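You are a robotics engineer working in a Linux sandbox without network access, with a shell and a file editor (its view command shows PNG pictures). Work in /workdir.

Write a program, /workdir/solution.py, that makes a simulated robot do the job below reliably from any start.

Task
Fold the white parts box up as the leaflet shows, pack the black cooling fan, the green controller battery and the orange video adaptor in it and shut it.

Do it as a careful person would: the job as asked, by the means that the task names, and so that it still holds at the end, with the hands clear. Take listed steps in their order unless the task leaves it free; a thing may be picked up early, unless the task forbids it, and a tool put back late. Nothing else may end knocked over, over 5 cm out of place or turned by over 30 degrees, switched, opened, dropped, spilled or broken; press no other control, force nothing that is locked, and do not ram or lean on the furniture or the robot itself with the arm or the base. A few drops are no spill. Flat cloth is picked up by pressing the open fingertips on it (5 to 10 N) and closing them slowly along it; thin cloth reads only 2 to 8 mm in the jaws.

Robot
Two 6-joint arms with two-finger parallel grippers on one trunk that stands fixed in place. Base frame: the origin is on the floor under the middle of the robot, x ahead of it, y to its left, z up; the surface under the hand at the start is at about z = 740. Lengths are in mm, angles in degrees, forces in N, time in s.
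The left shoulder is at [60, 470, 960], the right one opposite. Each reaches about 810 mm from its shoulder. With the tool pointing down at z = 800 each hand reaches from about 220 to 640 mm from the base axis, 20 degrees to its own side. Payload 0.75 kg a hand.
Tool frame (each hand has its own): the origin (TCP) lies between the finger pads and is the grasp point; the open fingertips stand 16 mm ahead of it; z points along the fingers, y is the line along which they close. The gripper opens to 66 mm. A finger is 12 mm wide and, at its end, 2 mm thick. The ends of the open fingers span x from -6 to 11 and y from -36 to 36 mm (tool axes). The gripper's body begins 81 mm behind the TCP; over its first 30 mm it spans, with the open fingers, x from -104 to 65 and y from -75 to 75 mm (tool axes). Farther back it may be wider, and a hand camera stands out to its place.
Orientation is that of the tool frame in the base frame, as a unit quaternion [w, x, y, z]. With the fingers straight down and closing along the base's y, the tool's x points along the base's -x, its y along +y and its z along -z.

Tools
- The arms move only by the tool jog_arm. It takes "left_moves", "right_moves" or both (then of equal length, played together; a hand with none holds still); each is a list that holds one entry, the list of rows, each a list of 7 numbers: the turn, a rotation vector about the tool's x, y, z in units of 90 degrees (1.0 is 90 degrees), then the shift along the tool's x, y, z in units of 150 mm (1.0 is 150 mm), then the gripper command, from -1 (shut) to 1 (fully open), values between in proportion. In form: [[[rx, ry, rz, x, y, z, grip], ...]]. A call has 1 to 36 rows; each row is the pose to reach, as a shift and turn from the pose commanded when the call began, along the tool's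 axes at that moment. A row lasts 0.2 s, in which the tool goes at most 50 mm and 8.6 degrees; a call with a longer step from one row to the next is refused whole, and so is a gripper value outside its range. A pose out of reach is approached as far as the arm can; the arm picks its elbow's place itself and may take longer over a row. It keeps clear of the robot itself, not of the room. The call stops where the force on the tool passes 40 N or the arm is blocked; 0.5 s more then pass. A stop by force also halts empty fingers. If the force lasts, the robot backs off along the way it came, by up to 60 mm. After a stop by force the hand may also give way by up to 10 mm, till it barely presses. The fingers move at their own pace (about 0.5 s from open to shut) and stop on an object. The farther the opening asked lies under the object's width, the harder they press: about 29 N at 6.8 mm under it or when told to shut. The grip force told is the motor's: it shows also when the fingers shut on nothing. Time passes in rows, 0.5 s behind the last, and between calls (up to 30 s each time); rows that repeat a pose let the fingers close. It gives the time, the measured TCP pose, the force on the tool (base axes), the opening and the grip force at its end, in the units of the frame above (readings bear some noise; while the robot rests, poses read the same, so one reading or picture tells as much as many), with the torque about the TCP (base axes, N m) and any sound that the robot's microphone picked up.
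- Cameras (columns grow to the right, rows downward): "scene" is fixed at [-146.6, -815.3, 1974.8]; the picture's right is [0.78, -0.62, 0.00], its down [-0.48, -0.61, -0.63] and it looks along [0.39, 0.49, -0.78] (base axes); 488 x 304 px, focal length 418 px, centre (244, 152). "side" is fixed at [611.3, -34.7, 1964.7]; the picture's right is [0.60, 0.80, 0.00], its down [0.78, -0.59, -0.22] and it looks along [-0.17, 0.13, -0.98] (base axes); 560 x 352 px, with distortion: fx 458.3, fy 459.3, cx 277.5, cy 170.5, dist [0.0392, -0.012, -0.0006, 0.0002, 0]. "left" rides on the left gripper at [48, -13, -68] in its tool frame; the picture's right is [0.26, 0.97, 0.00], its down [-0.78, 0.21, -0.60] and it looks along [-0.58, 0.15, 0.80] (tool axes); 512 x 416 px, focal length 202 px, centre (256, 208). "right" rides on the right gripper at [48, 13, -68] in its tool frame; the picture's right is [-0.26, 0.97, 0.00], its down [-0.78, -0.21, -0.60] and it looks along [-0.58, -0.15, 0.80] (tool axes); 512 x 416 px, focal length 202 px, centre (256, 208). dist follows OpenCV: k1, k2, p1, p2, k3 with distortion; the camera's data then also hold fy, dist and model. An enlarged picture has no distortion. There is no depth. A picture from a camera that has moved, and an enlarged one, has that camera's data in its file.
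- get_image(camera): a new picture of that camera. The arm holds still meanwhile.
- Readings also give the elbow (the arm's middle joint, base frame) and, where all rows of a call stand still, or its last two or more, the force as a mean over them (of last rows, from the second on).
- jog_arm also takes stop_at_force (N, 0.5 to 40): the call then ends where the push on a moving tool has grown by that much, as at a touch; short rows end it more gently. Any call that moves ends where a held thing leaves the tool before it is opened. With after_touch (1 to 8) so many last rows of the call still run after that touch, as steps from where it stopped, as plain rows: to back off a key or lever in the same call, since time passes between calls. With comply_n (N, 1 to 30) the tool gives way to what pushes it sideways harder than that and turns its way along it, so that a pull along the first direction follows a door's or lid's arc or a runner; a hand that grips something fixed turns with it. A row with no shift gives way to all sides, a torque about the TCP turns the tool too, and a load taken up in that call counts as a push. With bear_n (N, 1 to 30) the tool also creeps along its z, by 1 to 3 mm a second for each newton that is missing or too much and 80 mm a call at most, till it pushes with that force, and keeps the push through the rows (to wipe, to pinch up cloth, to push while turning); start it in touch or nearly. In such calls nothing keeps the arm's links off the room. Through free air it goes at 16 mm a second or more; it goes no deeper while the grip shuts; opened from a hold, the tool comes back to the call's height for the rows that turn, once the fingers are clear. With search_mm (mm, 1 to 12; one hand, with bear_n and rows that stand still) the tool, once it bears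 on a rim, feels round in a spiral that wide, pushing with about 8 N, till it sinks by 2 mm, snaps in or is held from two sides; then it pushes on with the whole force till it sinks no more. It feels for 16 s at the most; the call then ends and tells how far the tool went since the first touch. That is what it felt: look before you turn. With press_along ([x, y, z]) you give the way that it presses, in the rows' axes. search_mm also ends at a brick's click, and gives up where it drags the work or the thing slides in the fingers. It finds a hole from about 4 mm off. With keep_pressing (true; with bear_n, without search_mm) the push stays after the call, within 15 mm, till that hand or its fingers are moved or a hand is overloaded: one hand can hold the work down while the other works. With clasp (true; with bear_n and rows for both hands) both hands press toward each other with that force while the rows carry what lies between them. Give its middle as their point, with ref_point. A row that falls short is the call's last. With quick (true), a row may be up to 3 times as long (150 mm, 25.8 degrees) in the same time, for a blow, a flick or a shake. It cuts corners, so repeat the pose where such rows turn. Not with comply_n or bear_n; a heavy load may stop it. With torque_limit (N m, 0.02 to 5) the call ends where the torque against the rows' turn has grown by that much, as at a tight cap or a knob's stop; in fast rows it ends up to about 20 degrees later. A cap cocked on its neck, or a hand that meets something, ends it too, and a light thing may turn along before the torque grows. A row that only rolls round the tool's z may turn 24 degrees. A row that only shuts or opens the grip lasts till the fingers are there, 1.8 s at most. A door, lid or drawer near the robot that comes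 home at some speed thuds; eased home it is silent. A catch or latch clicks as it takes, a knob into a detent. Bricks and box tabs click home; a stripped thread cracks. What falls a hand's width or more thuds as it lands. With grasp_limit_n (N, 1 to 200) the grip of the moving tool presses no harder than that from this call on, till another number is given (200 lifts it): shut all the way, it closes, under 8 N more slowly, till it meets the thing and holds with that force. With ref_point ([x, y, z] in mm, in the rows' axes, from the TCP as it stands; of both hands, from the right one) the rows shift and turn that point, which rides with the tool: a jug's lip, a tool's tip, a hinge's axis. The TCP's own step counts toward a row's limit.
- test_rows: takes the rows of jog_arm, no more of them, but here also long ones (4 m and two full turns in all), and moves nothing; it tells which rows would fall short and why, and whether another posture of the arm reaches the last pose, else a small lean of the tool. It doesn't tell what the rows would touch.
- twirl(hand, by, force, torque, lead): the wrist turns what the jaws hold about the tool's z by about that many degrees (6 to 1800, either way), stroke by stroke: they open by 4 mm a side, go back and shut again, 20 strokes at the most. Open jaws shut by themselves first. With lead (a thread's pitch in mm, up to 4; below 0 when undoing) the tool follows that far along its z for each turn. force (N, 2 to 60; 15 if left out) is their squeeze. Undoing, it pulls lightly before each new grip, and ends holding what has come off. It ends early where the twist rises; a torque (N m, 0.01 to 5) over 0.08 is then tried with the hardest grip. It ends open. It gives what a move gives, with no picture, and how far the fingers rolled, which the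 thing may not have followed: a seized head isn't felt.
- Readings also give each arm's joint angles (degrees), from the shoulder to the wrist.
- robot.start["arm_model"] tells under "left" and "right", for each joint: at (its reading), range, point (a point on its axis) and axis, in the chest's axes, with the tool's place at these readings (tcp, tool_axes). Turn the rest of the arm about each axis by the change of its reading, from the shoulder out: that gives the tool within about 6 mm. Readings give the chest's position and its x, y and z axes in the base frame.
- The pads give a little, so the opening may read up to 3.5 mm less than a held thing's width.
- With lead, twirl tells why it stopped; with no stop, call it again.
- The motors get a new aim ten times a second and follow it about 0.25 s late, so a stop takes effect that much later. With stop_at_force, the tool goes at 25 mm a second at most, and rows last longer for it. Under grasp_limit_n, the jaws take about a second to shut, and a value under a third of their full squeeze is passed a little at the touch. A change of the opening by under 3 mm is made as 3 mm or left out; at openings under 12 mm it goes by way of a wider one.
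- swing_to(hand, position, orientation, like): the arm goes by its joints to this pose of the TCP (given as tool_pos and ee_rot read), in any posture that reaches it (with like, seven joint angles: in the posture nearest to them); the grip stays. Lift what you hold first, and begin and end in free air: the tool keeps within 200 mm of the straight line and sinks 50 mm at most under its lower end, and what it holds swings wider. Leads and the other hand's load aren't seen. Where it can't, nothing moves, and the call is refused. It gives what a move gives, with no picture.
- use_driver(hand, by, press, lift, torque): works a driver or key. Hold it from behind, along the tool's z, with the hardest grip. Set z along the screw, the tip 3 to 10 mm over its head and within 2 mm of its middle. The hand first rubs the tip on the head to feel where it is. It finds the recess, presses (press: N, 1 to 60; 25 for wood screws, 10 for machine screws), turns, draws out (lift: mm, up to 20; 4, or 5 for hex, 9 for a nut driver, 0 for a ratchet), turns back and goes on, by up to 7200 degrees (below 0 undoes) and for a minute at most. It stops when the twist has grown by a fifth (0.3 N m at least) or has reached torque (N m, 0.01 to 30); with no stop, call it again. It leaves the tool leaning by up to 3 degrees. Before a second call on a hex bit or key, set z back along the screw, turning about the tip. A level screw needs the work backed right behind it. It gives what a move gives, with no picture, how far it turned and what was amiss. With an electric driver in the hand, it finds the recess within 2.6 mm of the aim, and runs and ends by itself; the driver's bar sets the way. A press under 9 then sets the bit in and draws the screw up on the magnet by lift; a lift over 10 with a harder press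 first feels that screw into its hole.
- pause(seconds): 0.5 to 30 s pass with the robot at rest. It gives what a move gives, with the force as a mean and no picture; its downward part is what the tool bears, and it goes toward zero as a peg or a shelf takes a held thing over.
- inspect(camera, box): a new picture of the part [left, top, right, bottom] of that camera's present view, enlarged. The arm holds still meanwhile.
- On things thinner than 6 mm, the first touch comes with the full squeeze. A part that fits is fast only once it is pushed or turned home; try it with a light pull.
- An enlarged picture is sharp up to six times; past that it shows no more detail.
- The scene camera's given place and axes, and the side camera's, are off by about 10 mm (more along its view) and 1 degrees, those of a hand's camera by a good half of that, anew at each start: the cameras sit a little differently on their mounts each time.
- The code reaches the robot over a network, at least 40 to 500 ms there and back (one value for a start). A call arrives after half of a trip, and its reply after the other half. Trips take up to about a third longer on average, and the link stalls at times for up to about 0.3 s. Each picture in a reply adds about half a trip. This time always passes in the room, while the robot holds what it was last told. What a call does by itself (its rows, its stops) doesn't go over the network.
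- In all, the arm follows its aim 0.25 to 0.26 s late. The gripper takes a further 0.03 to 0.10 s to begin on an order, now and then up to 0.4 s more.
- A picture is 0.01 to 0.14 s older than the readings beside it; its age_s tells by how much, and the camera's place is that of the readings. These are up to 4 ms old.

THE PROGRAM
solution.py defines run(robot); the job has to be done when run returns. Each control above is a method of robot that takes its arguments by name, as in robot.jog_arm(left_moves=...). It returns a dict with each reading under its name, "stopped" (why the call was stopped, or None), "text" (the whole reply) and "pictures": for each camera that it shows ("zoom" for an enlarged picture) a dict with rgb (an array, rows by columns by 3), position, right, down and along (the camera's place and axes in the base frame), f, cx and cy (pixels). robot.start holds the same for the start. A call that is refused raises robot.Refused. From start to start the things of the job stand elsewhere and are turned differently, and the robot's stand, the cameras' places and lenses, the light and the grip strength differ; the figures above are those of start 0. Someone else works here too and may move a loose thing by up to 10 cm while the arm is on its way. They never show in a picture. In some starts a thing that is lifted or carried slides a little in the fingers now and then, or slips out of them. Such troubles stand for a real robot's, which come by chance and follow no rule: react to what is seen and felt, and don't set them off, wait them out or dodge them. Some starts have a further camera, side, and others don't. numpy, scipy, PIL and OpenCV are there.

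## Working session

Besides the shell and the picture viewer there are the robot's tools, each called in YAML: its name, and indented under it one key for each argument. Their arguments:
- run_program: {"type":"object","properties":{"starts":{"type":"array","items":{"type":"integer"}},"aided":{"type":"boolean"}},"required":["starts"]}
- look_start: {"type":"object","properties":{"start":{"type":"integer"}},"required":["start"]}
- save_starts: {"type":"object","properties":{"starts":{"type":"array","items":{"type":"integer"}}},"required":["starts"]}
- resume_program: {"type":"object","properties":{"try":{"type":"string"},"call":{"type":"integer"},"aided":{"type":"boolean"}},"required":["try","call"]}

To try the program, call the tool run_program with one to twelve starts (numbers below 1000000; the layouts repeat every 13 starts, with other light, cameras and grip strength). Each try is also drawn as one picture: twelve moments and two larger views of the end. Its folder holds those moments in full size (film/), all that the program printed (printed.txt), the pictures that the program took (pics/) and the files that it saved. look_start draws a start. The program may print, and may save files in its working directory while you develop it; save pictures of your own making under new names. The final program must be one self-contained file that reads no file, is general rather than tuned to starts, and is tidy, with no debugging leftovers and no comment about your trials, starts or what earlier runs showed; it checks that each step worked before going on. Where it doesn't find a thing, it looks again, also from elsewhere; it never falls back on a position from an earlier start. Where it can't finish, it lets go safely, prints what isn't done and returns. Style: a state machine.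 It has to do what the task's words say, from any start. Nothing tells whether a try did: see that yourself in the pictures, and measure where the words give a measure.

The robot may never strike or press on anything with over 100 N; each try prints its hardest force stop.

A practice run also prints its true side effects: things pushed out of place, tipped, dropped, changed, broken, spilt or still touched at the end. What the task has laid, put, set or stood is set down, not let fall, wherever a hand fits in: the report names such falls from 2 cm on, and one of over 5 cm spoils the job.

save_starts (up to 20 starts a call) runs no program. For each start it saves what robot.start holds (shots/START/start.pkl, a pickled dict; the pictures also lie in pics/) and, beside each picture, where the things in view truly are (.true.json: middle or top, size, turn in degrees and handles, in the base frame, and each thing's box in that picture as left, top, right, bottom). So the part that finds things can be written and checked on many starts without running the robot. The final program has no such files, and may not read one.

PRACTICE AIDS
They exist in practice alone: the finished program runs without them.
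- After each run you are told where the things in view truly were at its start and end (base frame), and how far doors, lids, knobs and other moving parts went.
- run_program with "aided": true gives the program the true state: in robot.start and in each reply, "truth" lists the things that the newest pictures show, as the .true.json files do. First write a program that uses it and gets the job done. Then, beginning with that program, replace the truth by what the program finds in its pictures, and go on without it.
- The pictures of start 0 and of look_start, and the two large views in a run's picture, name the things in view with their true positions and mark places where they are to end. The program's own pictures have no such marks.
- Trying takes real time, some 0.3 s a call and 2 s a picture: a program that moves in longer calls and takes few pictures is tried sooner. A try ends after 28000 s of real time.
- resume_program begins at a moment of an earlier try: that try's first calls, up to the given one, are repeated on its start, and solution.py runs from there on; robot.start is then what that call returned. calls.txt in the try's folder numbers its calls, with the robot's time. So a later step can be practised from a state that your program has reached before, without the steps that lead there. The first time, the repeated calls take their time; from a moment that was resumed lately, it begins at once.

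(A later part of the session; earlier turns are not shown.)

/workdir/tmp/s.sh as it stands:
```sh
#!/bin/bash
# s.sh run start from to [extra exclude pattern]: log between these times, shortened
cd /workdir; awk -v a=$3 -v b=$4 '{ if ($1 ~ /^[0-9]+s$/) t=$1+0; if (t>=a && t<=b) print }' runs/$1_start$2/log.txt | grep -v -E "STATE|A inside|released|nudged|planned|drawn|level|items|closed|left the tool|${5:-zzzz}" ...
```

```bash
cd /workdir; cat src/b_box.py src/d_look.py
```

```text
# ---------------------------------------------------------------- the box

CARD = 2.8


def mirrored(outline):
    return [(-u, v) for u, v in reversed(outline)]


def symmetric(outline):
    return outline + mirrored(outline)


SIDE = [(86.5, -73.2), (131, -73.2), (131, 73.2), (86.5, 73.2)]
FRONT_EAR = [(89, -73.2), (89, -131.3), (119, -131.3), (129, -113), (129, -73.2)]
BACK_EAR = [(129, 73.2), (129, 106.5), (118, 125.6), (89, 125.6), (89, 73.2)]
WING = [(81.7, 127), (91, 130.7), (100, 138.8), (111, 153), (118.8, 169), (118.8, 244), (81.7, 257.3)]
SLOT = [(29.7, -72.5), (29.7, -67.5), (66.5, -67.5), (66.5, -72.5)]

# The flat blank in the floor's axes (u across, v toward the lid).
# name: the panel it hangs on, the middle of the crease, the way from there onto it, the outline
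PANELS = {
    'floor': (None, (0, 0), (0, 1), symmetric([(86.5, -76.6), (86.5, 76.6)])),
    'side+': ('floor', (86.5, 0), (1, 0), SIDE),
    'side-': ('floor', (-86.5, 0), (-1, 0), mirrored(SIDE)),
    'front ear+': ('side+', (109, -73.2), (0, -1), FRONT_EAR),
    'front ear-': ('side-', (-109, -73.2), (0, -1), mirrored(FRONT_EAR)),
    'back ear+': ('side+', (109, 73.2), (0, 1), BACK_EAR),
    'back ear-': ('side-', (-109, 73.2), (0, 1), mirrored(BACK_EAR)),
    'front': ('floor', (0, -76.6), (0, -1), symmetric([(86.5, -121.7), (86.5, -76.6)])),
    'top': ('front', (0, -121.7), (0, -1), symmetric([(83.5, -128.4), (83.5, -121.7)])),
    'inner': ('top', (0, -128.4), (0, -1),
              symmetric([(31, -171), (31.5, -174), (64, -174), (64.5, -171), (80.4, -171), (83.5, -128.4)])),
    'back': ('floor', (0, 76.6), (0, 1), symmetric([(86, 76.6), (86, 121.7)])),
    'lid': ('back', (0, 121.7), (0, 1), symmetric([(81.7, 121.7), (81.7, 264.8)])),
    'wing+': ('lid', (81.7, 203), (1, 0), WING),
    'wing-': ('lid', (-81.7, 203), (-1, 0), mirrored(WING)),
    'flap': ('lid', (0, 264.8), (0, 1), symmetric([(77, 264.8), (65.5, 301.3)])),
}


def ancestry(name):
    return [name] + ancestry(PANELS[name][0]) if name else []


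def outline_samples(name, step=4.0):
    """Points along a panel's outline: place, outward normal, and whether the card is cut there."""
    shapes = [np.float32(panel[3]) for panel in PANELS.values()]
    _, crease, way, outline = PANELS[name]
    rows = []
    for loop in [outline] + ([SLOT, mirrored(SLOT)] if name == 'floor' else []):
        for a, b in zip(np.array(loop, float), np.roll(loop, -1, axis=0)):
            normal, count = unit(b - a)[::-1] * (1, -1), int(np.linalg.norm(b - a) // step)
            for point in a + (b - a) * (np.arange(count)[:, None] + 0.5) / count:
                beyond = tuple(map(float, point + normal / 2))
                cut = loop is not outline or not any(cv2.pointPolygonTest(s, beyond, False) > 0 for s in shapes)
                if cut or abs(np.dot(point - crease, way)) < 0.1:
                    rows.append([*point, CARD / 2, *normal, 0, cut])
    rows = np.array(rows)
    return rows[:, :3], rows[:, 3:6], rows[:, 6] > 0


def convex(outline):
    """The outward normals of an outline's convex hull, and how far out each side lies."""
    hull = cv2.convexHull(np.float32(outline))[:, 0]
    normals = unit(np.roll(hull, -1, axis=0) - hull)[:, ::-1] * (1, -1)
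    return normals, (hull * normals).sum(1)


SAMPLES = {name: outline_samples(name) for name in PANELS}
HULLS = {name: convex(panel[3]) for name, panel in PANELS.items()}
CREASES, SIDES = list(PANELS)[1:], ('side+', 'side-')
CARRIED = {name: [other for other in PANELS if name in ancestry(other)] for name in PANELS}


class Box:
    """Where the box lies and how far each crease is folded."""

    def __init__(self, x, y, yaw):
        self.middle, self.yaw = vec(x, y, TABLE), yaw
        self.angle = {name: 0.0 for name in PANELS}

    @property
    def axes(self):
        return rot(Z, self.yaw)

    @property
    def place(self):
        return vec(*self.middle[:2], self.yaw)

    def at(self, u, v, height=0.0):
        return self.middle + self.axes @ (u, v, height)

    def local(self, point):
        return (point - self.middle) @ self.axes

    def placed(self, x, y, yaw):
        new = Box(x, y, yaw)
        new.angle = dict(self.angle)
        return new

    def rolled(self):
        """The box with its front wall rolled in."""
        new = self.placed(*self.place)
        new.angle.update(dict.fromkeys((*SIDES, 'front ear+', 'front ear-', 'front'), 89.0), top=80.0, inner=98.0)
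        return new

    def folded(self, name):
        """A crease's angle. The two creases of the wall's narrow top count as one, the inner wall's."""
        return self.angle[name] + self.angle['top'] * (name == 'inner')

    def fold(self, name, angle):
        self.angle[name] = angle - self.angle['top'] * (name == 'inner')

    def covered(self, name):
        """Whether the panel is a front ear that the raised wall hides too much to go by."""
        return name.startswith('front ear') and self.angle['front'] > 25

    def frames(self):
        """For each panel, the turn and shift that take its flat coordinates into the room."""
        frames = {'floor': (self.axes, self.middle)}
        for name, (parent, crease, way, _) in list(PANELS.items())[1:]:
            turn, pivot = rot(np.cross((*way, 0), Z), self.angle[name]), vec(*crease, CARD / 2)
            R, t = frames[parent]
            frames[name] = R @ turn, R @ (pivot - turn @ pivot) + t
        return frames

    def spheres(self):
        """The box's outlines as spheres, to keep clear of."""
        points = np.vstack([SAMPLES[name][0][::4] @ R.T + t for name, (R, t) in self.frames().items()])
        return np.c_[points, np.full(len(points), 6.0)]

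    def hides(self, eye, points):
        """Which of the points the card hides from the eye."""
        hidden = np.zeros(len(points), bool)
        for name, (R, t) in self.frames().items():
            start, ends = (eye - t) @ R - Z * CARD / 2, (points - t) @ R - Z * CARD / 2
            behind = ends[:, 2] * np.sign(start[2]) < -0.6 * CARD
            hits = start[:2] + (ends[behind] - start)[:, :2] * (start[2] / (start[2] - ends[behind, 2:]))
            hidden[behind] |= (hits @ HULLS[name][0].T - HULLS[name][1]).max(1) < 1.5
        return hidden

    def edges(self, eye, names=PANELS):
        """The edges of these panels that show from the eye: points, tangents, the way to the darker side, whether
        that way is certain, and the panel of each."""
        parts, frames = [], self.frames()
        for name in names:
            (points, normals, cut), (R, t) = SAMPLES[name], frames[name]
            points, normals = points @ R.T + t, normals @ R.T
            inside, parent = np.sign(R[:, 2] @ (eye - points[0])), frames[PANELS[name][0] or name][0]
            corner = min(inside, np.sign(parent[:, 2] @ (eye - points[~cut].mean(0)))) if not cut.all() else inside
            face, bend = R[:, 2] * inside, np.tan(np.radians(min(self.angle[name], 100) / 2))
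            rim_shows = cut & (((eye - points) * normals).sum(1) > 0)
            on_table = cut & (points[:, 2] < TABLE + 2 * CARD) & (abs(face[2]) > 0.98)
            tangents, panel = np.cross(face, normals), np.full(len(cut), name, object)
            near = points + np.where(cut[:, None], face, R[:, 2] * corner - normals * bend * max(corner, -0.4)) * CARD / 2
            columns = near, tangents, np.where(rim_shows[:, None], normals - face, normals), rim_shows | on_table, panel
            parts.append([column[cut | (self.angle[name] > 35)] for column in columns])
            wide = rim_shows & ((unit(eye - points) * normals).sum(1) > 0.45) & (points[:, 2] > TABLE + 2 * CARD)
            columns = points - face * CARD / 2, tangents, face + 0 * normals, wide, panel
            parts.append([column[wide] for column in columns])
        columns = [np.concatenate(column) for column in zip(*parts)]
        shown = ~self.hides(eye, columns[0]) & ~np.isin(columns[4], [name for name in names if self.covered(name)])
        return [column[shown] for column in columns]

    def turning(self, points, owners):
        """For each crease: how far these points, which lie on those panels, move for a degree of folding."""
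        frames, moves = self.frames(), []
        for name in CREASES:
            (_, crease, way, _), (R, t) = PANELS[name], frames[PANELS[name][0]]
            swing = np.cross(R @ np.cross((*way, 0), Z), points - (R @ (*crease, CARD / 2) + t))
            moves.append(np.radians(swing) * np.isin(owners, CARRIED[name])[:, None])
        return np.array(moves)


# ---------------------------------------------------------------- the things to pack

HEIGHT = 16.0
THINGS = {  # name: length, width, place in the box (u, v)
    'battery': (54, 34, (-30, 31)),
    'adaptor': (52, 32, (31, 31)),
    'fan': (50, 50, (-8, -28)),
}


class Item:
    """A thing to pack, with its length along the yaw."""

    def __init__(self, name, x, y, yaw, floor=0.0):
        self.name, self.middle, self.yaw = name, vec(x, y, TABLE + floor), yaw
        self.length, self.width, self.slot = THINGS[name]
        self.symmetry = 90 if self.length == self.width else 180

    def corners(self):
        half = vec(self.length, self.width) / 2
        points = [(*((half - cut) * signs), z) for signs in itertools.product((-1, 1), repeat=2)
                  for cut in ((0, 2.5), (2.5, 0)) for z in (0, HEIGHT)]
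        return self.middle + points @ rot(Z, self.yaw).T

    def spheres(self):
        spots = itertools.product(*(np.linspace(8 - size / 2, size / 2 - 8, 4) for size in (self.length, self.width)))
        return np.array([(*(self.middle + rot(Z, self.yaw) @ (*spot, HEIGHT / 2)), 9.0) for spot in spots])

    def inside(self, box):
        return bool(np.all(np.abs(box.local(self.middle)[:2]) < (75, 62)))


# ---------------------------------------------------------------- looking

SIGHT = unit(vec(-0.25, 0, 1))      # the way, in the tool's axes, in which its camera sees clear of the fingers


def apart(q, other):
    return np.linalg.norm((q - other) * (1, 1.5, 1, 0.7, 1, 0.3))


def viewpoints(rig, arm, target, near, far, spread, room=25, count=60):
    """Postures with that much room about them, from which the hand's camera looks at about the target."""
    uniform, things, found = rig.random.uniform, rig.box.spheres(), []
    z = unit(np.c_[uniform(-0.9, 0.9, (5000, 2)), -np.ones(5000)])
    y = unit(np.cross(z, uniform(-1, 1, z.shape) * (1, 1, 0)))
    axes = np.stack([np.cross(y, z), y, z], -1)
    cameras = target + uniform(-spread, spread, z.shape) * (1, 1, 0) - axes @ SIGHT * uniform(near, far, (len(z), 1))
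    postures = arm.true.estimate(cameras - axes @ arm.mount[0], axes, 565)
    for q in postures[(arm.true.margin(postures) > 6) & (postures[:, 4] > 12) & (np.abs(postures[:, 3]) < 100)]:
        if len(found) < count and rig.clearance(arm, q, things) > room:
            found.append(q)
    return found


def visit(rig, arm, postures, most):
    """Takes pictures from so many of these postures, in their order, leaving out those that are like an earlier one."""
    rig.open(arm)
    visited = []
    for q in postures:
        if len(visited) < most and all(apart(q, other) > 25 for other in visited):
            visited.append(q)
            try:
                rig.travel(arm, q)
            except Unreachable:
                continue
            yield rig.view(arm)


def note_items(rig, view):
    """Takes note of the things that the picture shows; gives their names."""
    found = {name: find_item(view, name, rig.box) for name in THINGS}
    found = {name: item for name, item in found.items() if item and np.linalg.norm(item.middle - view.place) < 480}
    rig.items.update(found)
    rig.far_limit = max([rig.far_limit] + [item.middle[0] + 30 for item in found.values()])
    return list(found)


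def survey(rig, arm):
    """Measures the box, and the creases that are in doubt, from where they show best; if need be from elsewhere."""
    visited = []
    for attempt in range(5):
        box, frames = rig.box, rig.box.frames()
        spots = [frames[name][0] @ SAMPLES[name][0].mean(0) + frames[name][1] for name in rig.doubts]
        postures = viewpoints(rig, arm, np.mean([box.middle, *spots, *spots], 0), 200 + 25 * attempt, 330 + 25 * attempt, 40)
        postures = [q for q in postures if all(apart(q, other) > 30 for other in visited)]
        postures.sort(key=lambda q: vagueness(arm.foreseen(q), box, rig.doubts) + apart(q, arm.q) / 250)
        for view in itertools.islice(visit(rig, arm, postures, 4), 1):
            visited.append(arm.q)
            fit = recognise_box(view, box, rig.doubts)
            if fit.count > 90 and fit.share > 0.62:
                rig.box = fit.box
            note_items(rig, view)
            if fit.count > 90 and fit.share > 0.72 - 0.025 * attempt:
                rig.doubts = {name: limits for name, limits in rig.doubts.items() if attempt < 2 and not fit.shows(name)}
                if not rig.doubts:
                    return
    raise Failed('the box does not show as it should')


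def find_thing(rig, name):
    """Looks for a thing: first where it was last seen, then all over the table."""
    spots = [rig.items[name].middle] if name in rig.items else []
    spots += [vec(x, y, TABLE) for x, y in ((470, -150), (590, -170), (340, -120), (560, 40), (360, 60), (470, -320),
                                            (470, 220), (470, 400))]
    for spot in spots:
        arm = rig.right if spot[1] < 70 else rig.left
        rig.park(rig.other(arm))
        postures = viewpoints(rig, arm, spot, 260, 360, 15)
        postures.sort(key=lambda q: apart(q, arm.q) / 300 + unit(spot - arm.camera(q)[0])[2])
        for view in visit(rig, arm, postures, 2):
            if name in note_items(rig, view):
                return
    raise Failed(f'the {name} does not show')
```

```bash
cd /workdir; cat src/i_front.py; cat src/x_dev.py; cat dev/r3.py
```

```text
# ---------------------------------------------------------------- rolling the inner wall in

def on_inner(angles, along):
    """The point (outward, height) on the inner wall so far from its crease, for these angles of the front wall, its
    top and the inner wall."""
    headings = np.cumsum(angles)
    ways = np.c_[cos(headings), sin(headings)]
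    return (0, CARD / 2) + vec(LENGTHS['front'], LENGTHS['top'], along) @ ways + ways[2, ::-1] * (1, -1) * CARD / 2


def front_crease(box):
    """The front wall is rolled near its far end, which leaves the near end to the other hand."""
    return Crease(box, 'front', -1, 48)


def roll_steps(box):
    """The steps that roll the inner wall in. The outer finger pushes the front wall upright and holds it; the inner
    one takes the inner wall down behind the ears."""
    crease, steps = front_crease(box), []
    front, *rest = (box.angle[name] for name in ('front', 'top', 'inner'))

    def add(point, tilt, opening, inward=0.0, down=0.0):
        steps.append((*crease.pose(OUTER, crease.at(*point), tilt, opening), opening, -inward * crease.out - down * Z))

    def wall(angle):
        return vec(cos(angle), sin(angle)) * 38 + vec(sin(angle), 1 - cos(angle)) * CARD / 2

    for off in ((18, 45), (18, 0)):
        add(wall(front) + off, -CRANK, OPEN)
    for share in np.linspace(0, 1, 4):
        add(wall(front + (93 - front) * share), -CRANK, OPEN, 7 * share, 2 * share)
    add(wall(93), -CRANK, 42, 7, 2)
    for share in np.linspace(0, 1, 11):
        angles = vec(90, *(rest + (vec(76, 104) - rest) * share))
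        point, heading = on_inner(angles, 28), angles.sum()
        off = CARD / 2 + np.interp(heading, (175, 190, 205, 220), (0, 2, 2, 0))
        across = point - (off, 24)
        tilt = np.clip(np.degrees(np.arctan2(across[1], -across[0])), -2, CRANK)
        opening = -across[0] / cos(tilt)
        add((off, point[1] - opening * sin(tilt)), -tilt, opening - 1, np.interp(heading, (165, 185, 205, 230), (6, 0, 0, 5)), 7)
    return steps


def bear(rig, arm, force):
    """Presses down till the motors read about that force."""
    rig.go(arm, push=-force * Z)
    for _ in range(3):
        if abs(force - arm.force[2]) < 3:
            break
        arm.trim = arm.trim - arm.give(arm.goal_q)[:, 2] * np.clip(0.7 * (force - arm.force[2]), -8, 8)
        rig.go(arm)


def leaning(box, lean, hand):
    """The axes of a hand that closes across the box and leans toward the lid's side by that angle."""
    return box.axes @ frame(-Y * sin(lean) - Z * cos(lean), X * hand)


def pinning_ways(arm, spot, leans, side):
    """The ways to hold the card down there with the shut fingers."""
    return [Way(arm, None, [(vec(*spot, CARD + 4 * sin(abs(lean)) + lift), leaning(Box(0, 0, 0), lean, hand)) for lift in (0, 70)], side)
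            for lean in leans for hand in (1, -1)]


def bear_on(rig, arm, tip, force):
    """Comes down on that place with the shut fingers, and presses."""
    rig.play(Path(arm).to(tip + Z * 8, grip=0, speed=80).to(tip, speed=25))
    bear(rig, arm, force)
    rig.log('held', arm)


def hold_down(rig, way, force):
    tip, axes = way.poses[0]
    rig.reach(way.arm, rig.box.at(*tip) + Z * 70, rig.box.axes @ axes)
    bear_on(rig, way.arm, rig.box.at(*tip), force)


def let_up(rig, arm, height=70):
    arm.trim = np.zeros(6)
    rig.play(Path(arm).to(push=np.zeros(3)).by(Z * height))


def go_through(rig, arm, steps, **options):
    path = Path(arm)
    for tip, axes, opening, push in steps:
        path.to(tip, axes, grip=opening, push=push, rows=2 + int(abs(opening - path.grip) / 4))
    rig.play(path, **options)


def follow(rig, arm, steps, **options):
    """Comes down by the first two steps, and goes through the others."""
    (above, axes, opening, _), (beside, *_), *steps = steps
    rig.reach(arm, above, axes)
    rig.play(Path(arm).to(grip=opening).to(beside, speed=80))
    go_through(rig, arm, steps, **options)


def open_and_lift(rig, arm, crease):
    """Lets go of the rolled wall so that it can spring open freely if it has not caught."""
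    wall = arm.at(crease.finger(OUTER, arm.opening))
    path = Path(arm).to(grip=arm.opening, push=np.zeros(3))
    path.to(*crease.pose(OUTER, wall + crease.out * 2, -8, OPEN), grip=OPEN, rows=8).wait(0.4)
    rig.play(path.by(Z * 22 + crease.out * 6).by(Z * 55 + crease.out * 14), grasp_limit_n=200)


def squaring_ways(rig, name):
    """The ways to pinch a side upright."""
    box, u = rig.box.placed(0, 0, 0), PANELS[name][1][0]
    return [Way(arm, None, [(vec(u, v, 26 + lift), axes) for lift in (0, 50)])
            for lean, v, arm, hand in itertools.product((0, 20, -20, 30, -30), (0, 30), rig.arms, (1, -1))
            for axes in [leaning(box, lean, hand)] if clear_of_box(box, arm, box.at(u, v, 26), axes)]


def square_side(rig, name, way):
    """Sets a side upright again that has been pushed outward, so that its ear is no prop to the inner wall."""
    arm, (tip, axes) = way.arm, way.poses[0]
    rig.park(rig.other(arm))
    hover(rig, arm, rig.box.at(*tip) + Z * 50, rig.box.axes @ axes)
    upright, outward = rig.box.at(*tip), rig.box.axes[:, 0] * np.sign(tip[0]) * 26 * cos(rig.box.angle[name])
    path = Path(arm).to(grip=44).to(upright + outward, speed=80).to(upright, grip=0, rows=3).wait(0.6)
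    rig.play(path.to(grip=44).wait(0.4).by(Z * 50), grasp_limit_n=200)
    rig.log('squared', arm)
    rig.box.fold(name, max(82, rig.box.angle[name]))


def seating_way(rig, lean):
    """The left hand's poses: on the lid, over it, on the way, over the wall's ridge, and on the ridge."""
    toward = rot(Z, 112) @ X
    axes = frame(-toward * sin(lean) - Z * cos(lean), toward)
    tips = (40, 170, CARD + 2 * sin(lean)), (40, 170, 75), (-68, 70, 85), (-68, -77.5, 75), (-68, -77.5, 50)
    return Way(rig.left, None, [(vec(*tip), axes) for tip in tips], Y)


def roll_job(rig):
    """The right hand rolls the wall while the left one holds the lid down; then the left one presses the wall home."""
    steps = roll_steps(rig.box.placed(0, 0, 0))
    rolling = Way(rig.right, None, in_box_axes([steps[i] for i in (0, 1, 5, 10, 14, -1)]), -Y)
    return [[rolling], [seating_way(rig, lean) for lean in (35, 31)], *(squaring_ways(rig, name) for name in SIDES)]


def roll(rig):
    """Takes the inner wall down behind the ears and pinches it there lightly; tells whether it went without jamming."""
    arm, steps = rig.right, roll_steps(rig.box)
    follow(rig, arm, steps[:-7], grasp_limit_n=200)
    for step in steps[-7:]:
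        go_through(rig, arm, [step])
        if (arm.at() - arm.goal())[2] > 6:
            rig.log('jammed', arm)
            return False
    rig.play(Path(arm).to(grip=0, push=np.zeros(3)).wait(1.2), grasp_limit_n=4)
    rig.log('pinched', arm)
    rig.box.middle += rig.box.axes[:, 1] * np.clip(rig.box.local(arm.at())[1] + 73.2, -6, 6)
    return arm.opening < 14


def press_home(rig, way):
    """Takes the left hand from the lid to the ridge of the rolled wall, presses there till the tabs click, and puts it
    back on the lid."""
    arm, (lid, *route, ridge) = rig.left, (rig.box.at(*tip) for tip, _ in way.poses)
    let_up(rig, arm)
    rig.play(Path(arm).to(route[1]).to(route[2]))
    for aside in (0, -3.5, 3.5, -6):
        if rig.clicks < 2:
            spot = ridge + rig.box.axes[:, 1] * aside
            rig.go(arm, spot + Z * 14, speed=80)
            rig.insist(arm)
            bear_on(rig, arm, spot, 14)
            for force in (20, 25, 29):
                if rig.clicks < 2 and arm.at()[2] > spot[2] - 6:
                    bear(rig, arm, force)
                    rig.pause(0.5)
                    rig.log(f'pressed {force}', arm)
            let_up(rig, arm, 16)
    rig.play(Path(arm).to(route[2]).to(route[1]).to(route[0]))
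    bear_on(rig, arm, lid, 14)


def roll_wall(rig):
    """Rolls the inner wall in over the ears and presses it till its tabs click into the floor."""
    (left, right), (_, seating, *squaring) = rig.arms, stage(rig, roll_job(rig))
    rig.log('--- roll')
    is_open = rig.box.folded('inner') < 150
    for name, way in zip(SIDES, squaring if is_open else ()):
        square_side(rig, name, way)
    rig.park(right)
    hold_down(rig, seating, 14)
    if is_open:
        hover(rig, right, *roll_steps(rig.box)[0][:2])
        rig.clicks, rig.doubts = 0, {'front': (36, 88), 'inner': (76, 112), 'side+': (64, 92), 'side-': (64, 92)}
        if roll(rig):
            press_home(rig, seating)
        open_and_lift(rig, right, front_crease(rig.box))
    else:
        press_home(rig, seating)
    let_up(rig, left)
    rig.park(left)
    if rig.clicks >= 2:
        rig.box, rig.doubts = rig.box.rolled(), {}
    survey(rig, right)

import pickle, time, os, sys, traceback, io
np.set_printoptions(precision=1, suppress=True, linewidth=250)
TRUE={'side+':'right side','side-':'left side','front ear+':'right front ear','front ear-':'left front ear','back ear+':'right back ear','back ear-':'left back ear','front':'front wall','top':'wall top','inner':'inner wall','back':'back wall','lid':'lid','wing+':'right lid wing','wing-':'left lid wing','flap':'lid flap'}
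NAMES={'fan':'black cooling fan','battery':'green controller battery','adaptor':'orange video adaptor'}
HELP=False
_call=Rig.call
def _dev_call(rig, tool, **k):
    r=_call(rig, tool, **k)
    if not hasattr(rig,'truth'): rig.truth={}; rig.fresh=set(); rig.calls=0
    rig.calls+=1; rig.t=r.get('time_s',getattr(rig,'t',0)); rig.fresh=set()
    for t in r.get('truth',[]):
        n=t['name'].replace('white parts box ',''); rig.truth[n]=t; rig.fresh.add(n)
    for l in r['text'].split('\n'):
        if 'sound' in l or 'heard' in l or 'click' in l or 'thud' in l or 'short' in l or 'stopped in' in l: _write(f'   !! #{rig.calls} '+re.sub('the commanded pose.*|, approached as far as the arm can|\\(the readings.*','',l)[:130]+f" F{rig.left.force} {rig.right.force}")
    return r
Rig.call=_dev_call
def _write(m): open('log.txt','a').write(m+'\n')
def _note(rig,*a): _write(f"{getattr(rig,'t',0):.0f}s "+' '.join(f'{x:.1f}' if isinstance(x,float) else str(x) for x in a))
Rig.note=_note
def _log(rig,tag,arm=None):
    b=rig.truth.get('white parts box',{'centre':[*rig.box.middle],'yaw':rig.box.yaw}); ang={k:round(rig.truth[v]['now']) for k,v in TRUE.items() if v in rig.fresh and abs(rig.truth[v]['now'])>1.5}
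    last=getattr(rig,'shown',{}); ch={k:v for k,v in ang.items() if abs(last.get(k,0)-v)>1}; rig.shown={**last,**ch}
    m=f"#{rig.calls} {tag}: {[int(v) for v in b['centre']]} {b['yaw']:.0f}"+(f" t{b['tilt']}" if b.get('tilt') else '')+' '+' '.join(f'{k}={v}' for k,v in ch.items())
    if arm: m+=f" | {arm.name[0]} e{arm.at()-arm.goal()} F{np.round(arm.force).astype(int)} w{arm.opening} g{arm.squeeze}"
    if arm and np.any(rig.other(arm).push): o=rig.other(arm); m+=f" || e{o.at()-o.goal()} F{np.round(o.force).astype(int)}"
    rig.note(m)
Rig.log=_log
def aided(rig): return 'white parts box' in rig.truth and rig.box.place[0]!=440
def true_box(rig):
    t=rig.truth['white parts box']; v=vec(*t['centre'][:2],t['yaw'])
    if not hasattr(rig,'shift'): rig.shift=rig.box.place-v; rig.shift[2]=wrap(rig.shift[2])
    b=rig.box.placed(*(v+rig.shift))
    for k,n in TRUE.items():
        if n in rig.truth: b.angle[k]=rig.truth[n]['now']
    return b
def _slip(rig,arm,c):
    if aided(rig): n=Crease(true_box(rig),c.name,c.hand); a=arm.at(c.finger(INNER,arm.opening)); rig.note('      A inside',-(a-n.origin)@n.out,'z',a[2]-TABLE,'tilt',np.degrees(np.arcsin(arm.axes[:,2]@n.out)))
Rig.slip=_slip
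_view=Rig.view
def _dev_view(rig,arm):
    v=_view(rig,arm); v.call=rig.calls; RIG[:]=[rig]; return v
Rig.view=_dev_view; RIG=[]
def keep(rig,v,**k):
    b=true_box(rig) if aided(rig) else rig.box
    pickle.dump(dict(rgb=v.rgb,f=v.focal,cx=v.centre[0]+.5,cy=v.centre[1]+.5,position=v.place,right=v.axes[:,0],down=v.axes[:,1],along=v.axes[:,2],box=tuple(b.place),angle=b.angle,**k),open(f'v{v.call:04d}.pkl','wb'))
_fit_box=fit_box; _recognise=recognise_box
def report(F,view,box,doubts,wide):
    rig=RIG[0]; b=F.box; m=f"  see #{view.call}{'' if wide else ' hov'} n{F.count} {F.share:.2f} "; un=[n for n in doubts if not F.shows(n)]
    ok=F.count>(90 if wide else 50) and F.share>(0.72 if wide else 0.66) and not un
    if wide: keep(rig,view,guess=(tuple(box.place),dict(box.angle)),doubts=dict(doubts),search=(28,9))
    if not aided(rig): rig.note(m,b.place,*[f'{n}={b.folded(n):.0f}' for n in doubts],'' if ok else f'REJECTED {un}'); return F
    t=true_box(rig); d=t.local(b.middle)[:2]; dy=wrap(b.yaw-t.yaw); da={n:b.folded(n)-t.folded(n) for n in CREASES if n!='top' and not t.covered(n)}
    off=np.linalg.norm(d)>5 or abs(dy)>2.5 or (wide and max(map(abs,da.values()))>9)
    rig.note(m+f'd{d} {dy:.1f}',*[f'{n}={t.folded(n):.0f}{v:+.0f}' for n,v in da.items() if n in doubts or (wide and abs(v)>4)],'WRONG' if off and ok else '' if ok else f'REJECTED {un}')
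    if off and ok and HELP: F.box=t
    return F
def fit_box(view,box,doubts,shift,turn):
    F=_fit_box(view,box,doubts,shift,turn); return F if shift else report(F,view,box,doubts,False)
def recognise_box(view,box,doubts): return report(_recognise(view,box,doubts),view,box,doubts,True)
_note_items=note_items
def note_items(rig,view):
    names=_note_items(rig,view); s=''
    for n in names:
        it=rig.items[n]
        if NAMES[n] in rig.truth and hasattr(rig,'shift'):
            t=rig.truth[NAMES[n]]; e=np.linalg.norm(it.middle[:2]-t['centre'][:2]-rig.shift[:2]); s+=f" {n} {e:.0f}/{wrap(it.yaw-t['yaw'],it.symmetry):.0f}"+(' BADITEM' if e>12 else '')
        else: s+=f' {n} {it.middle[:2]} {it.yaw:.0f}'
    if sys._getframe(1).f_code.co_name!='survey' or 'BAD' in s: rig.note(f'  items #{view.call}'+s); keep(rig,view,items={n:rig.truth.get(v) for n,v in NAMES.items()},shift=getattr(rig,'shift',None))
    return names
_slide=slide_box
def slide_box(rig,hold,place): rig.log(f"--- slide {hold.arm.name} {'pinch' if hold.how is None else 'push'} {hold.poses[0][0]} to {place}"); _slide(rig,hold,place)
_calibrate=calibrate
def calibrate(rig):
    st=rig.robot.start; f='/workdir/cal/'+'_'.join(f'{v:.0f}' for v in st['left_tool_pos']+st['right_tool_pos'])+f"_{int(st['pictures']['scene']['rgb'].mean())}.pkl"
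    if CACHE and os.path.exists(f):
        d=pickle.load(open(f,'rb')); rig.box=Box(*d['box']); rig.far_limit=d['far']
        for arm in rig.arms: arm.error,arm.mount=d[arm.name]; arm.true=arm.chain.corrected(arm.error)
        for arm in reversed(rig.arms): rig.park(arm)
    else:
        _calibrate(rig); pickle.dump(dict(box=tuple(rig.box.place),far=rig.far_limit,**{a.name:(a.error,a.mount) for a in rig.arms}),open(f,'wb'))
    rig.picture('scene')
    if aided(rig): true_box(rig); rig.note('shift',rig.shift)
CACHE=True
class _P(pickle.Pickler):
    def persistent_id(s,o):
        if o is s.robot: return 'robot'
        if isinstance(o,type) and globals().get(o.__name__) is o and o.__name__ in('Rig','Arm','Chain','Box','Item','View','Job'): return o.__name__
class _U(pickle.Unpickler):
    def persistent_load(s,n): return s.robot if n=='robot' else globals()[n]
def save_job(job):
    f=open(f'job{job.rig.calls:04d}.pkl','wb'); p=_P(f); p.robot=job.rig.robot; views=[a.open_view for a in job.rig.arms]
    for a in job.rig.arms: a.open_view=None
    p.dump({**job.__dict__,'state':job.state.__name__}); f.close()
    for a,v in zip(job.rig.arms,views): a.open_view=v
    if not os.path.exists('open.pkl'): f=open('open.pkl','wb'); p=_P(f); p.robot=job.rig.robot; p.dump(views); f.close()
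def load_job(robot,path):
    u=_U(open(path,'rb')); u.robot=robot; job=Job.__new__(Job); job.__dict__.update(u.load()); job.state=getattr(job,job.state)
    u=_U(open(os.path.dirname(path)+'/open.pkl','rb')); u.robot=robot
    for a,v in zip(job.rig.arms,u.load()): a.open_view=v; a.read(robot.start)
    return job
_step=Job.step; _init=Job.__init__; RESUME={}; UNTIL=None; LIMIT=3600; MISHAPS=6
def _dev_step(job):
    if job.state.__name__==UNTIL or job.rig.t>LIMIT or job.mishaps>MISHAPS: raise Hopeless('dev stop')
    save_job(job); job.rig.note(f'STATE {job.state.__name__} #{job.rig.calls} cpu {time.process_time():.0f}')
    try: _step(job)
    except Failed: raise
    except Exception: _write('CRASH '+traceback.format_exc()); job.unsettled=True; job.mishaps+=2
def _dev_init(job,robot):
    for path in RESUME:
        old=load_job(robot,f'/workdir/runs/{path}.pkl')
        if len(RESUME)==1 or abs(old.rig.t-robot.start['time_s'])<60:
            job.__dict__.update(old.__dict__); job.state=getattr(job,old.state.__name__); job.unsettled=True; job.mishaps=0; job.tries.clear()
            for a in job.rig.arms: a.stay(); job.rig.restate(a)
            return
    _init(job,robot)
Job.step=_dev_step; Job.__init__=_dev_init
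LIMIT=2100; MISHAPS=5
_count=Job.count
def _c(job,what,most): _count(job,what,min(most,3) if 'rolling' in what or 'raising' in what else min(most,2) if 'shutting' in what else min(most,8))
Job.count=_c
```

```bash
cd /workdir; tmp/s.sh 097 10 0 600 | tail -60
```

```text
9s shift [-0.3 -1.3 0.3]
32s #17 --- carry adaptor right lean 40 skew 28 lift 26 to [330. -250.]: [524, 217] 15 
39s #19 taken: [524, 217] 15 | r e[-1.3 -2.1 -2.7] F[17 5 -8] w31.4 g17.5
42s #20 carried: [524, 217] 15 | r e[0.7 -0.8 1.9] F[5 2 -7] w31.4 g17.4
44s #21 down: [524, 217] 15 | r e[0.9 1. 2.4] F[-5 -2 9] w31.4 g17.0
49s #23 --- slide left push [138. 44. 1.7] to [421.9 187.9 15.3]: [524, 217] 15 
59s see #26 hov n104 0.92 d[3.2 -0.8] -0.3 
87s see #43 n260 0.96 d[2.2 0.3] -0.8 
93s see #45 hov n191 0.97 d[1.7 -1.1] -0.9 
93s #45 --- side- left -1 at 0: [417, 186] 14 
112s #51 cranked: [421, 193] 14 side-=24 | l e[5.3 8.5 -7.9] F[-7 1 6] w31.7 g0.1
120s see #54 n426 0.93 d[2.2 -0.6] -0.9 side-=24-0 
126s see #56 hov n197 0.98 d[1.1 -0.3] -0.7 
126s #56 --- side- left 1 at 24: [425, 192] 14 
148s #62 cranked: [439, 204] 15 side-=124 | l e[7.9 12.2 -10. ] F[-3 1 4] w3.6 g6.7
156s see #65 n286 0.65 d[1.9 -0.2] -0.5 side-=69-17 be-=0-5 REJ ['side-']
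167s see #67 n448 0.90 d[2.4 0.4] -0.4 side-=69-1 
174s see #69 hov n240 0.86 d[1.8 -0.1] -0.4 
174s #69 --- side- left 1 at 68: [442, 204] 14 
188s #74 folded: [455, 210] 16 side-=139 fe-=-9 be-=-9 | l e[-3.9 -0.6 -0.7] F[-16 4 15] w18.7 g4.2
199s see #78 n500 0.98 d[1.9 -0.6] -0.0 side-=81-1 
199s #78 --- slide left pinch [-90.6 0. 25.5] to [420. 225. 15.]: [459, 212] 15 
207s see #80 hov n198 0.76 d[0.5 -1.7] -0.0 
221s see #85 n315 0.90 d[2. -1.7] -0.9 side-=81-1 
226s see #87 hov n185 0.97 d[3.6 -0.4] -0.9 
226s #87 --- side+ left 1 at 0: [415, 225] 16 
248s #94 cranked: [407, 224] 16 side+=48 | l e[-3.2 1.1 -3.2] F[10 -3 18] w44.4 g6.4
259s see #97 n441 0.83 d[2.1 -0.7] -0.5 side+=26-1 REJ ['side+']
264s see #99 n487 0.89 d[2.3 -1.4] -0.4 side+=26-1 
274s see #101 hov n164 0.92 d[3.3 -1.6] -0.5 
274s #101 --- side+ left 1 at 25: [405, 225] 17 
295s see #109 n381 0.98 d[2.5 -1.1] -0.2 side+=22+2 
301s see #111 hov n248 0.81 d[3.3 -0.9] -0.4 
301s #111 --- side- left -1 at 80: [408, 225] 17 
315s #116 folded: [408, 225] 17 | l e[28.5 15.5 11.9] F[-12 4 4] w17.8 g0.0
327s see #120 n487 0.97 d[3.3 -0.6] -0.2 side-=80-1 
335s see #122 hov n166 0.94 d[3. -0.2] -0.2 
335s #122 --- side+ left 1 at 23: [408, 225] 17 
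356s see #130 n437 0.96 d[2.8 -0.9] -0.2 side+=22+3 
363s see #132 hov n163 0.93 d[3.7 -0.9] -0.2 
363s #132 --- side+ left 1 at 26: [408, 225] 17 
386s see #140 n362 0.89 d[2.6 0.2] -0.1 side+=22-0 
394s see #142 hov n167 0.93 d[3.7 -0.8] -0.2 
394s #142 --- side+ left 1 at 22: [408, 225] 17 
416s see #150 n496 0.99 d[2. -0.9] -0.9 side+=21+0 
424s see #152 hov n167 0.92 d[3.1 -0.8] -1.1 
424s #152 --- side+ left 1 at 22: [411, 226] 18 
445s see #160 n391 0.87 d[2.7 -1.2] -0.6 side+=20-0 
452s see #162 hov n164 0.93 d[3.2 -0.7] -0.7 
452s #162 --- side+ left 1 at 20: [413, 226] 18 
474s see #170 n414 0.98 d[2.9 -0.4] -0.6 side+=20-0 
482s see #172 hov n162 0.92 d[2.9 -1.1] -0.7 
482s #172 --- side+ left 1 at 20: [413, 226] 18 
505s see #180 n491 0.99 d[2.1 -0.9] -0.7 side+=20-0 
```

```bash
cd /workdir; awk '{ if ($1 ~ /^[0-9]+s$/) t=$1+0; if (t>=226 && t<=390) print }' runs/097_start10/log.txt | grep -v -E "STATE|see " | sed -e 's/  */ /g' | cut -c1-190
```

```text
226s #87 --- side+ left 1 at 0: [415, 225, 742] 16 
236s level -0.8 -0.4 gap 0.3
242s #93 closed: [418, 226, 741] 16 | l e[1.2 1.4 0. ] F[-3 2 18] w59.8 g8.9
248s planned [60. 41.7 53.8] inside 16.2
248s A inside 0.6 z 4.5 tilt 41.7
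248s #94 cranked: [407, 224, 741] 16 side+=48 | l e[-3.2 1.1 -3.2] F[10 -3 18] w44.4 g6.4
252s #95 released: [405, 225, 741] 17 side+=26 | l e[17.8 7.6 27.9] F[ 0 -1 -7] w65.8 g0.1
274s #101 --- side+ left 1 at 25: [405, 225, 741] 17 
279s #103 nudged: [405, 225, 741] 17 | l e[23.2 4.5 27.6] F[13 -6 -5] w65.8 g0.1
279s A inside 3.2 z 31.7 tilt 3.0
287s #106 closed: [408, 225, 742] 17 side+=22 | l e[14.4 9. 14.4] F[ 2 -2 0] w0.0 g0.9
291s #107 released: [408, 225, 742] 17 | l e[17.6 4.6 31.9] F[ 1 -1 -5] w65.8 g0.0
301s #111 --- side- left -1 at 80: [408, 225, 742] 17 
306s #113 nudged: [408, 225, 742] 17 | l e[23.2 1.2 19.4] F[-6 6 2] w50.9 g0.0
306s A inside 74.7 z 26.5 tilt -3.0
315s planned 158 inside 45.0 w 18.9
315s #116 folded: [408, 225, 742] 17 | l e[28.5 15.5 11.9] F[-12 4 4] w17.8 g0.0
315s A inside 106.5 z 19.6 tilt 38.8
322s #118 released: [408, 225, 742] 17 | l e[17.6 4.9 23.1] F[ 0 0 -6] w66.0 g0.0
335s #122 --- side+ left 1 at 23: [408, 225, 742] 17 
339s #124 nudged: [408, 225, 742] 17 | l e[24.2 4. 28.1] F[14 -6 -4] w66.0 g0.0
339s A inside 2.1 z 32.1 tilt 3.2
348s #127 closed: [408, 225, 742] 17 | l e[15.6 8.2 15.3] F[ 2 -2 0] w0.0 g0.0
352s #128 released: [408, 225, 742] 17 | l e[16.6 5.5 32.2] F[ 0 0 -5] w65.8 g0.0
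363s #132 --- side+ left 1 at 26: [408, 225, 742] 17 
368s #134 nudged: [408, 225, 742] 17 | l e[22.9 2.8 27.8] F[14 -7 -4] w65.8 g0.1
368s A inside 4.0 z 31.9 tilt 2.9
376s #137 closed: [408, 225, 742] 17 | l e[13. 7.3 15.3] F[ 2 -1 0] w0.0 g0.0
380s #138 released: [408, 225, 742] 17 | l e[14.5 7.7 32.6] F[ 3 -2 -5] w66.0 g0.1
```

```bash
cd /workdir; cat src/d_arm.py
```

```text
# ---------------------------------------------------------------- the arms

TIP = vec(2, 0, 16)                                 # between the fingertips, in the tool's axes
OPEN = 66.0
STIFFNESS = vec(65, 265, 255, 85, 150, 30)          # of each joint, N m per radian
SAG = vec(0, 0.137, 0.11, 0.6, 0.3, 0)              # degrees per N m of the arm's weight
FRICTION = vec(0.09, 0.29, 0.24, 0.18, 0.22, 0.2)   # degrees, without load
MOST_FELT = 30.0                                    # force and friction together stay well under the robot's stop
STAND_FRONT, STAND_TOP, BASE_RADIUS = 187.0, 840.0, 120.0
TABLE_END = 475.0
GUARD = np.array([(0, 0, -19, 35), (0, 32, -73, 32), (0, -32, -73, 32), (-75, 0, -113, 29)])    # kept off the robot


def hand_spheres(side, opening):
    """The hand as spheres (x, y, z, radius) in the tool's axes: the fingers first."""
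    spheres = [(x, k * (opening / 2 + y), z, r) for k in (-1, 1)
               for x, y, z, r in ((2, 1, 12, 4), (2, 4, 2, 6), (1, 8, -12, 9), (0, 14, -30, 13), (-3, 21, -55, 19))]
    spheres += [(x, y, -103, 22) for x in (-12, 8) for y in (-55, -28, 0, 28, 55)]
    spheres += [(-50, 0, -120, 20), (-80, 0, -108, 28), (53, -13 * side, -75, 16), (35, -8 * side, -98, 10),
                (0, 0, -140, 30), (0, 0, -175, 30)]
    return np.array(spheres, float)


def gap(a, b):
    return (np.linalg.norm(a[:, None, :3] - b[:, :3], axis=2) - a[:, None, 3] - b[:, 3]).min()


class Arm:
    """One arm: what it reads, where it truly is, and what it has been told."""

    def __init__(self, name, start):
        self.name, self.side = name, 1 if name == 'left' else -1
        self.chain = self.true = Chain(start['arm_model'][name], np.array(start['chest position']))
        self.read(start)
        view = View(start['pictures'][name])
        self.mount = (view.place - self.reading[0]) @ self.reading[1], self.reading[1].T @ view.axes
        self.sightings, self.error, self.open_view = [], np.zeros(18), view
        self.grip, self.heading, self.command = float(np.clip(self.opening, 0, OPEN)), np.zeros(6), self.reading
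        self.stay()

    def read(self, reply):
        self.reading = np.array(reply[self.name + '_tool_pos']), from_quat(reply[self.name + '_ee_rot'])
        self.q = self.chain.solve(*self.reading, np.array(reply[self.name + '_joint angles'])[Chain.JOINTS])[0]
        self.force = np.array(reply[self.name + '_force'])
        self.opening, self.squeeze = reply[self.name + '_opening'], reply[self.name + '_grasp_force']

    def stay(self):
        """Takes the measured pose as the commanded one."""
        self.goal_q, self.push, self.trim = self.q.copy(), np.zeros(3), np.zeros(6)

    def at(self, point=TIP):
        p, R = self.true.pose(self.q)
        return p + R @ point

    @property
    def axes(self):
        return self.true.pose(self.q)[1]

    def goal(self, point=TIP):
        p, R = self.true.pose(self.goal_q)
        return p + R @ point

    @property
    def goal_axes(self):
        return self.true.pose(self.goal_q)[1]

    def camera(self, q, chain=None):
        p, R = (chain or self.true).pose(q)
        return p + R @ self.mount[0], R @ self.mount[1]

    def foreseen(self, q):
        """A view from that posture, which tells where things would show and what the open fingers would hide."""
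        view = copy.copy(self.open_view)
        view.place, view.axes = self.camera(q)
        return view

    def spheres(self, q, opening=OPEN):
        p, R, joints, _ = self.true.links(q)
        hand = hand_spheres(self.side, opening)
        links = [(*(joints[a] + (joints[b] - joints[a]) * t), r)
                 for a, b, r in ((1, 2, 38), (2, 4, 33)) for t in np.linspace(0.2, 1, 8)]
        return np.vstack([np.c_[hand[:, :3] @ R.T + p, hand[:, 3]], links])

    def posture(self, tip, R):
        """The joint angles that reach this pose with room to spare, or None."""
        q = self.true.estimate(tip - R @ TIP, R)
        if self.true.margin(q) > 0:
            q, miss = self.true.solve(tip - R @ TIP, R, q)
            if miss < 0.1 and self.true.margin(q) > 1.5 and q[4] > 5:
                return q
        return None

    def give(self, q):
        """By how many degrees each joint gives for a newton at the fingertips, along each axis of the room."""
        p, R, joints, axes = self.true.links(q)
        return np.degrees(np.cross(axes, p + R @ TIP - joints) / 1000 / STIFFNESS[:, None])

    def sag(self, q):
        """By how many degrees each joint gives under the arm's weight."""
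        p, R, joints, axes = self.true.links(q)
        masses = ((0.69, joints[2], 2), (0.58, joints[4], 4), (0.8, p - 110 * R[:, 2], 6))
        return SAG * 9.81e-3 * sum(mass * np.cross(axes, point - joints)[:, 2] * (np.arange(6) < count)
                                   for mass, point, count in masses)

    def aim(self, q, push):
        """The joint command that brings the soft arm to q and makes it push with that force."""
        self.heading = np.clip(self.heading + (q - self.goal_q) / 0.08, -1, 1)
        self.goal_q, self.push = q, push
        axes, give = self.true.links(q)[3], self.give(q)
        sag, bend = self.sag(q), give @ push
        rub = (FRICTION + np.abs(0.5 * sag + 0.2 * bend)) * self.heading
        if np.any(push):
            wrench = np.c_[give, np.degrees(axes / STIFFNESS[:, None]) * 0.1]
            felt = push + np.linalg.solve(wrench.T @ wrench + 1e-5 * np.eye(6), wrench.T @ rub)[:3]
            along = felt @ unit(push)
            rub -= give @ unit(push) * max(0, along - np.sqrt(max(MOST_FELT ** 2 - felt @ felt + along ** 2, 200)))
        return q + sag + bend + rub + self.trim


class Path:
    """Rows of a fifth of a second for one arm, from its present goal on."""

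    def __init__(self, arm):
        self.arm, self.rows = arm, []
        self.q, self.grip, self.push = arm.goal_q, arm.grip, arm.push

    def to(self, place=None, axes=None, grip=None, push=None, point=TIP, speed=120, turn=30, rows=1):
        """Takes that point of the tool straight to the place, while the tool turns to the axes."""
        p, R = self.arm.true.pose(self.q)
        start, first_grip, first_push = p + R @ point, self.grip, self.push
        shift = np.zeros(3) if place is None else place - start
        spin = np.zeros(3) if axes is None else rotvec(R.T @ axes)
        self.grip = first_grip if grip is None else float(np.clip(grip, 0, OPEN))
        self.push = first_push if push is None else np.asarray(push, float)
        count = max(rows, int(np.ceil(max(np.linalg.norm(shift) / speed, np.linalg.norm(spin) / turn,
                                          np.linalg.norm(self.push - first_push) / 40) * 5 - 1e-3)))
        for share in np.arange(1, count + 1) / count:
            now = R @ from_rotvec(spin * share)
            self.q, miss = self.arm.true.solve(start + shift * share - now @ point, now, self.q)
            if miss > 1 or self.arm.true.margin(self.q) < 0.5:
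                raise Unreachable(f'the {self.arm.name} arm cannot reach {np.round(start + shift * share)}')
            self.rows.append((self.q, first_grip + (self.grip - first_grip) * share,
                              first_push + (self.push - first_push) * share))
        return self

    def swing(self, goal):
        """Goes to these joint angles, all joints together."""
        shares = np.linspace(0, 1, 41)
        poses = [self.arm.true.pose(self.q + (goal - self.q) * share) for share in shares]
        steps = [max(np.linalg.norm(p1 - p0) / 40, np.linalg.norm(rotvec(R0.T @ R1)) / 7.8, np.abs(goal - self.q).max() / 560)
                 for (p0, R0), (p1, R1) in zip(poses, poses[1:])]
        lengths = np.r_[0, np.cumsum(steps)]
        for share in np.interp(np.linspace(0, lengths[-1], int(lengths[-1]) + 2)[1:], lengths, shares):
            self.rows.append((self.q + (goal - self.q) * share, self.grip, self.push))
        self.q = self.rows[-1][0]
        return self

    def by(self, shift, **options):
        p, R = self.arm.true.pose(self.q)
        return self.to(p + R @ TIP + shift, **options)

    def wait(self, seconds):
        return self.to(rows=int(round(seconds * 5)))


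class Rig:
    """Both arms and the cameras."""

    def __init__(self, robot):
        self.robot, self.random = robot, np.random.default_rng(0)
        self.box, self.doubts, self.items, self.clicks = Box(440, 120, 0), {}, {}, 0
        self.caution = 0.0          # more room to plan for, once the robot has found a pose out of reach
        self.far_limit = 620.0      # what stands at the back of the table begins beyond this
        self.left, self.right = self.arms = Arm('left', robot.start), Arm('right', robot.start)
        for arm in self.arms:
            self.restate(arm)

    def other(self, arm):
        return self.right if arm is self.left else self.left

    def call(self, tool, **arguments):
        try:
            reply = getattr(self.robot, tool)(**arguments)
        except self.robot.Refused as refusal:
            raise Failed(f'{tool} was refused: {refusal}')
        self.clicks += sum(heard.count('click') for heard in re.findall('heard:(.*)', reply['text']))
        if 'left_tool_pos' in reply:
            for arm in self.arms:
                arm.read(reply)
        return reply

    def play(self, path, **options):
        """Plays the path. What shifts between the jaws as the card folds is no reason to stop."""
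        arm, waiting = path.arm, list(path.rows)
        while waiting:
            (p0, R0), rows = arm.command, []
            for q, arm.grip, push in waiting[:36]:
                p, R = arm.chain.pose(arm.aim(q, push))
                spin = rotvec(arm.command[1].T @ R)
                R = arm.command[1] @ from_rotvec(spin * min(1, 8.5 / (np.linalg.norm(spin) + 1e-9)))
                p = arm.command[0] + (p - arm.command[0]) * min(1, 49 / (np.linalg.norm(p - arm.command[0]) + 1e-9))
                arm.command = p, R
                rows.append([*(rotvec(R0.T @ R) / 90).tolist(), *((p - p0) @ R0 / 150).tolist(), arm.grip / 33 - 1])
            reply = self.call('jog_arm', **{arm.name + '_moves': [rows]}, **options)
            shifted = re.search(r'in row (\d+).*held thing left', reply['stopped'] or '')
            short = max(map(float, re.findall(r'short by ([\d.]+) mm', reply['text'])), default=0)
            if reply['stopped']:
                self.restate(self.other(arm))
                self.go(self.other(arm))
            if reply['stopped'] or 'out of reach' in reply['text']:
                self.restate(arm)
            if reply['stopped'] and not shifted:
                arm.stay()
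                raise Stopped(reply['stopped'])
            if short > 8:
                arm.stay()
                self.caution = min(self.caution + 5, 15)
                raise Failed('a pose was out of reach')
            waiting = waiting[max(1, int(shifted[1]) - 1) if shifted else 36:]

    def restate(self, arm):
        """Makes the commanded pose known again: the rows of a move count from it, and no reading tells it."""
        arm.command = arm.chain.pose(arm.q + arm.sag(arm.q))
        self.call('swing_to', hand=arm.name, position=arm.command[0].tolist(), orientation=to_quat(arm.command[1]),
                  like=np.insert(arm.q, 2, 0).tolist())

    def go(self, arm, place=None, axes=None, **options):
        self.play(Path(arm).to(place, axes, **options))

    def insist(self, arm, tolerance=1.2, most=12.0):
        """Commands the soft arm beyond its goal, by no more than so many millimetres, till it truly stands there."""
        for _ in range(4):
            if np.linalg.norm(arm.at() - arm.goal()) < tolerance:
                return True
            arm.trim = arm.trim + 0.7 * (arm.goal_q - arm.q)
            p, R = arm.true.pose(arm.goal_q + arm.trim)
            arm.trim *= min(1, most / np.linalg.norm(p + R @ TIP - arm.goal()))
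            self.go(arm, rows=2)
        return np.linalg.norm(arm.at() - arm.goal()) < 2 * tolerance

    def pause(self, seconds):
        self.call('pause', seconds=seconds)

    def picture(self, camera):
        return self.call('get_image', camera=camera)['pictures'][camera]

    def view(self, arm):
        picture = self.picture(arm.name)
        return View(picture, *arm.camera(arm.q))

    def room_gap(self, arm, p, R):
        """How far the hand, in each of these poses, keeps from the stand, the arm's own base and the leaflet."""
        spheres, shoulder = np.r_[GUARD, hand_spheres(arm.side, 40)[10:]], arm.true.points[1]
        x, y, z = np.moveaxis(p[..., None, :] + spheres[:, :3] @ np.swapaxes(R, -1, -2), -1, 0)
        robot = np.minimum(np.hypot(np.maximum(x - STAND_FRONT, 0), np.maximum(z - STAND_TOP, 0)),
                           np.hypot(x - shoulder[0], y - shoulder[1]) - BASE_RADIUS) - spheres[:, 3]
        leaflet = self.far_limit + 0.35 * (z - TABLE) - x - spheres[:, 3]
        return np.minimum(robot.min(-1) - 6, leaflet[..., len(GUARD):].min(-1))

    def clearance(self, arm, q, things, opening=None):
        """How far the arm keeps from the room, the things on the table and the other arm."""
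        spheres, other = arm.spheres(q, opening or arm.grip), self.other(arm)
        hand = spheres[:-16]
        return min((hand[:, 2] - hand[:, 3]).min() - TABLE - 18, self.room_gap(arm, *arm.true.pose(q)),
                   gap(spheres, other.spheres(other.goal_q, other.grip)) - 15, gap(hand, things))

    def travel(self, arm, q):
        """Goes through free air to these joint angles, by way of higher poses where the direct way is not clear."""
        things = self.box.spheres()
        need = min(15, self.clearance(arm, arm.goal_q, things) - 2, self.clearance(arm, q, things) - 2)

        def raised(start, lift):
            p, R = arm.true.pose(start)
            toward = unit((arm.true.points[1] - p) * (1, 1, 0)) if p[0] > 400 else np.zeros(3)
            return arm.true.solve(p + lift * (Z + toward / 3), R, start)[0]

        for up, down in ((0, 0), (70, 0), (0, 70), (70, 70), (150, 70), (70, 150), (150, 150), (230, 230)):
            route = [arm.goal_q] + [raised(arm.goal_q, up)] * bool(up) + [raised(q, down)] * bool(down) + [q]
            if all(arm.true.margin(b) > 1 and self.clearance(arm, a + (b - a) * share, things) >= need
                   for a, b in zip(route, route[1:]) for share in np.linspace(0, 1, 2 + int(np.abs(b - a).max() / 5))):
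                path, arm.trim = Path(arm), np.zeros(6)
                for stop in route[1:]:
                    path.swing(stop)
                return self.play(path)
        raise Unreachable(f'the {arm.name} arm has no clear way')

    def reach(self, arm, tip, axes):
        q = arm.posture(tip, axes)
        if q is None:
            raise Unreachable(f'the {arm.name} arm cannot reach {np.round(tip)}')
        self.travel(arm, q)

    def park(self, arm):
        spot = vec(320, 520 * arm.side, TABLE + 270)
        if np.linalg.norm(arm.goal() - spot) > 15:
            self.reach(arm, spot, frame(-Z, Y))

    def open(self, arm):
        if arm.grip < OPEN:
            self.play(Path(arm).to(grip=OPEN).wait(0.4), grasp_limit_n=200)
```

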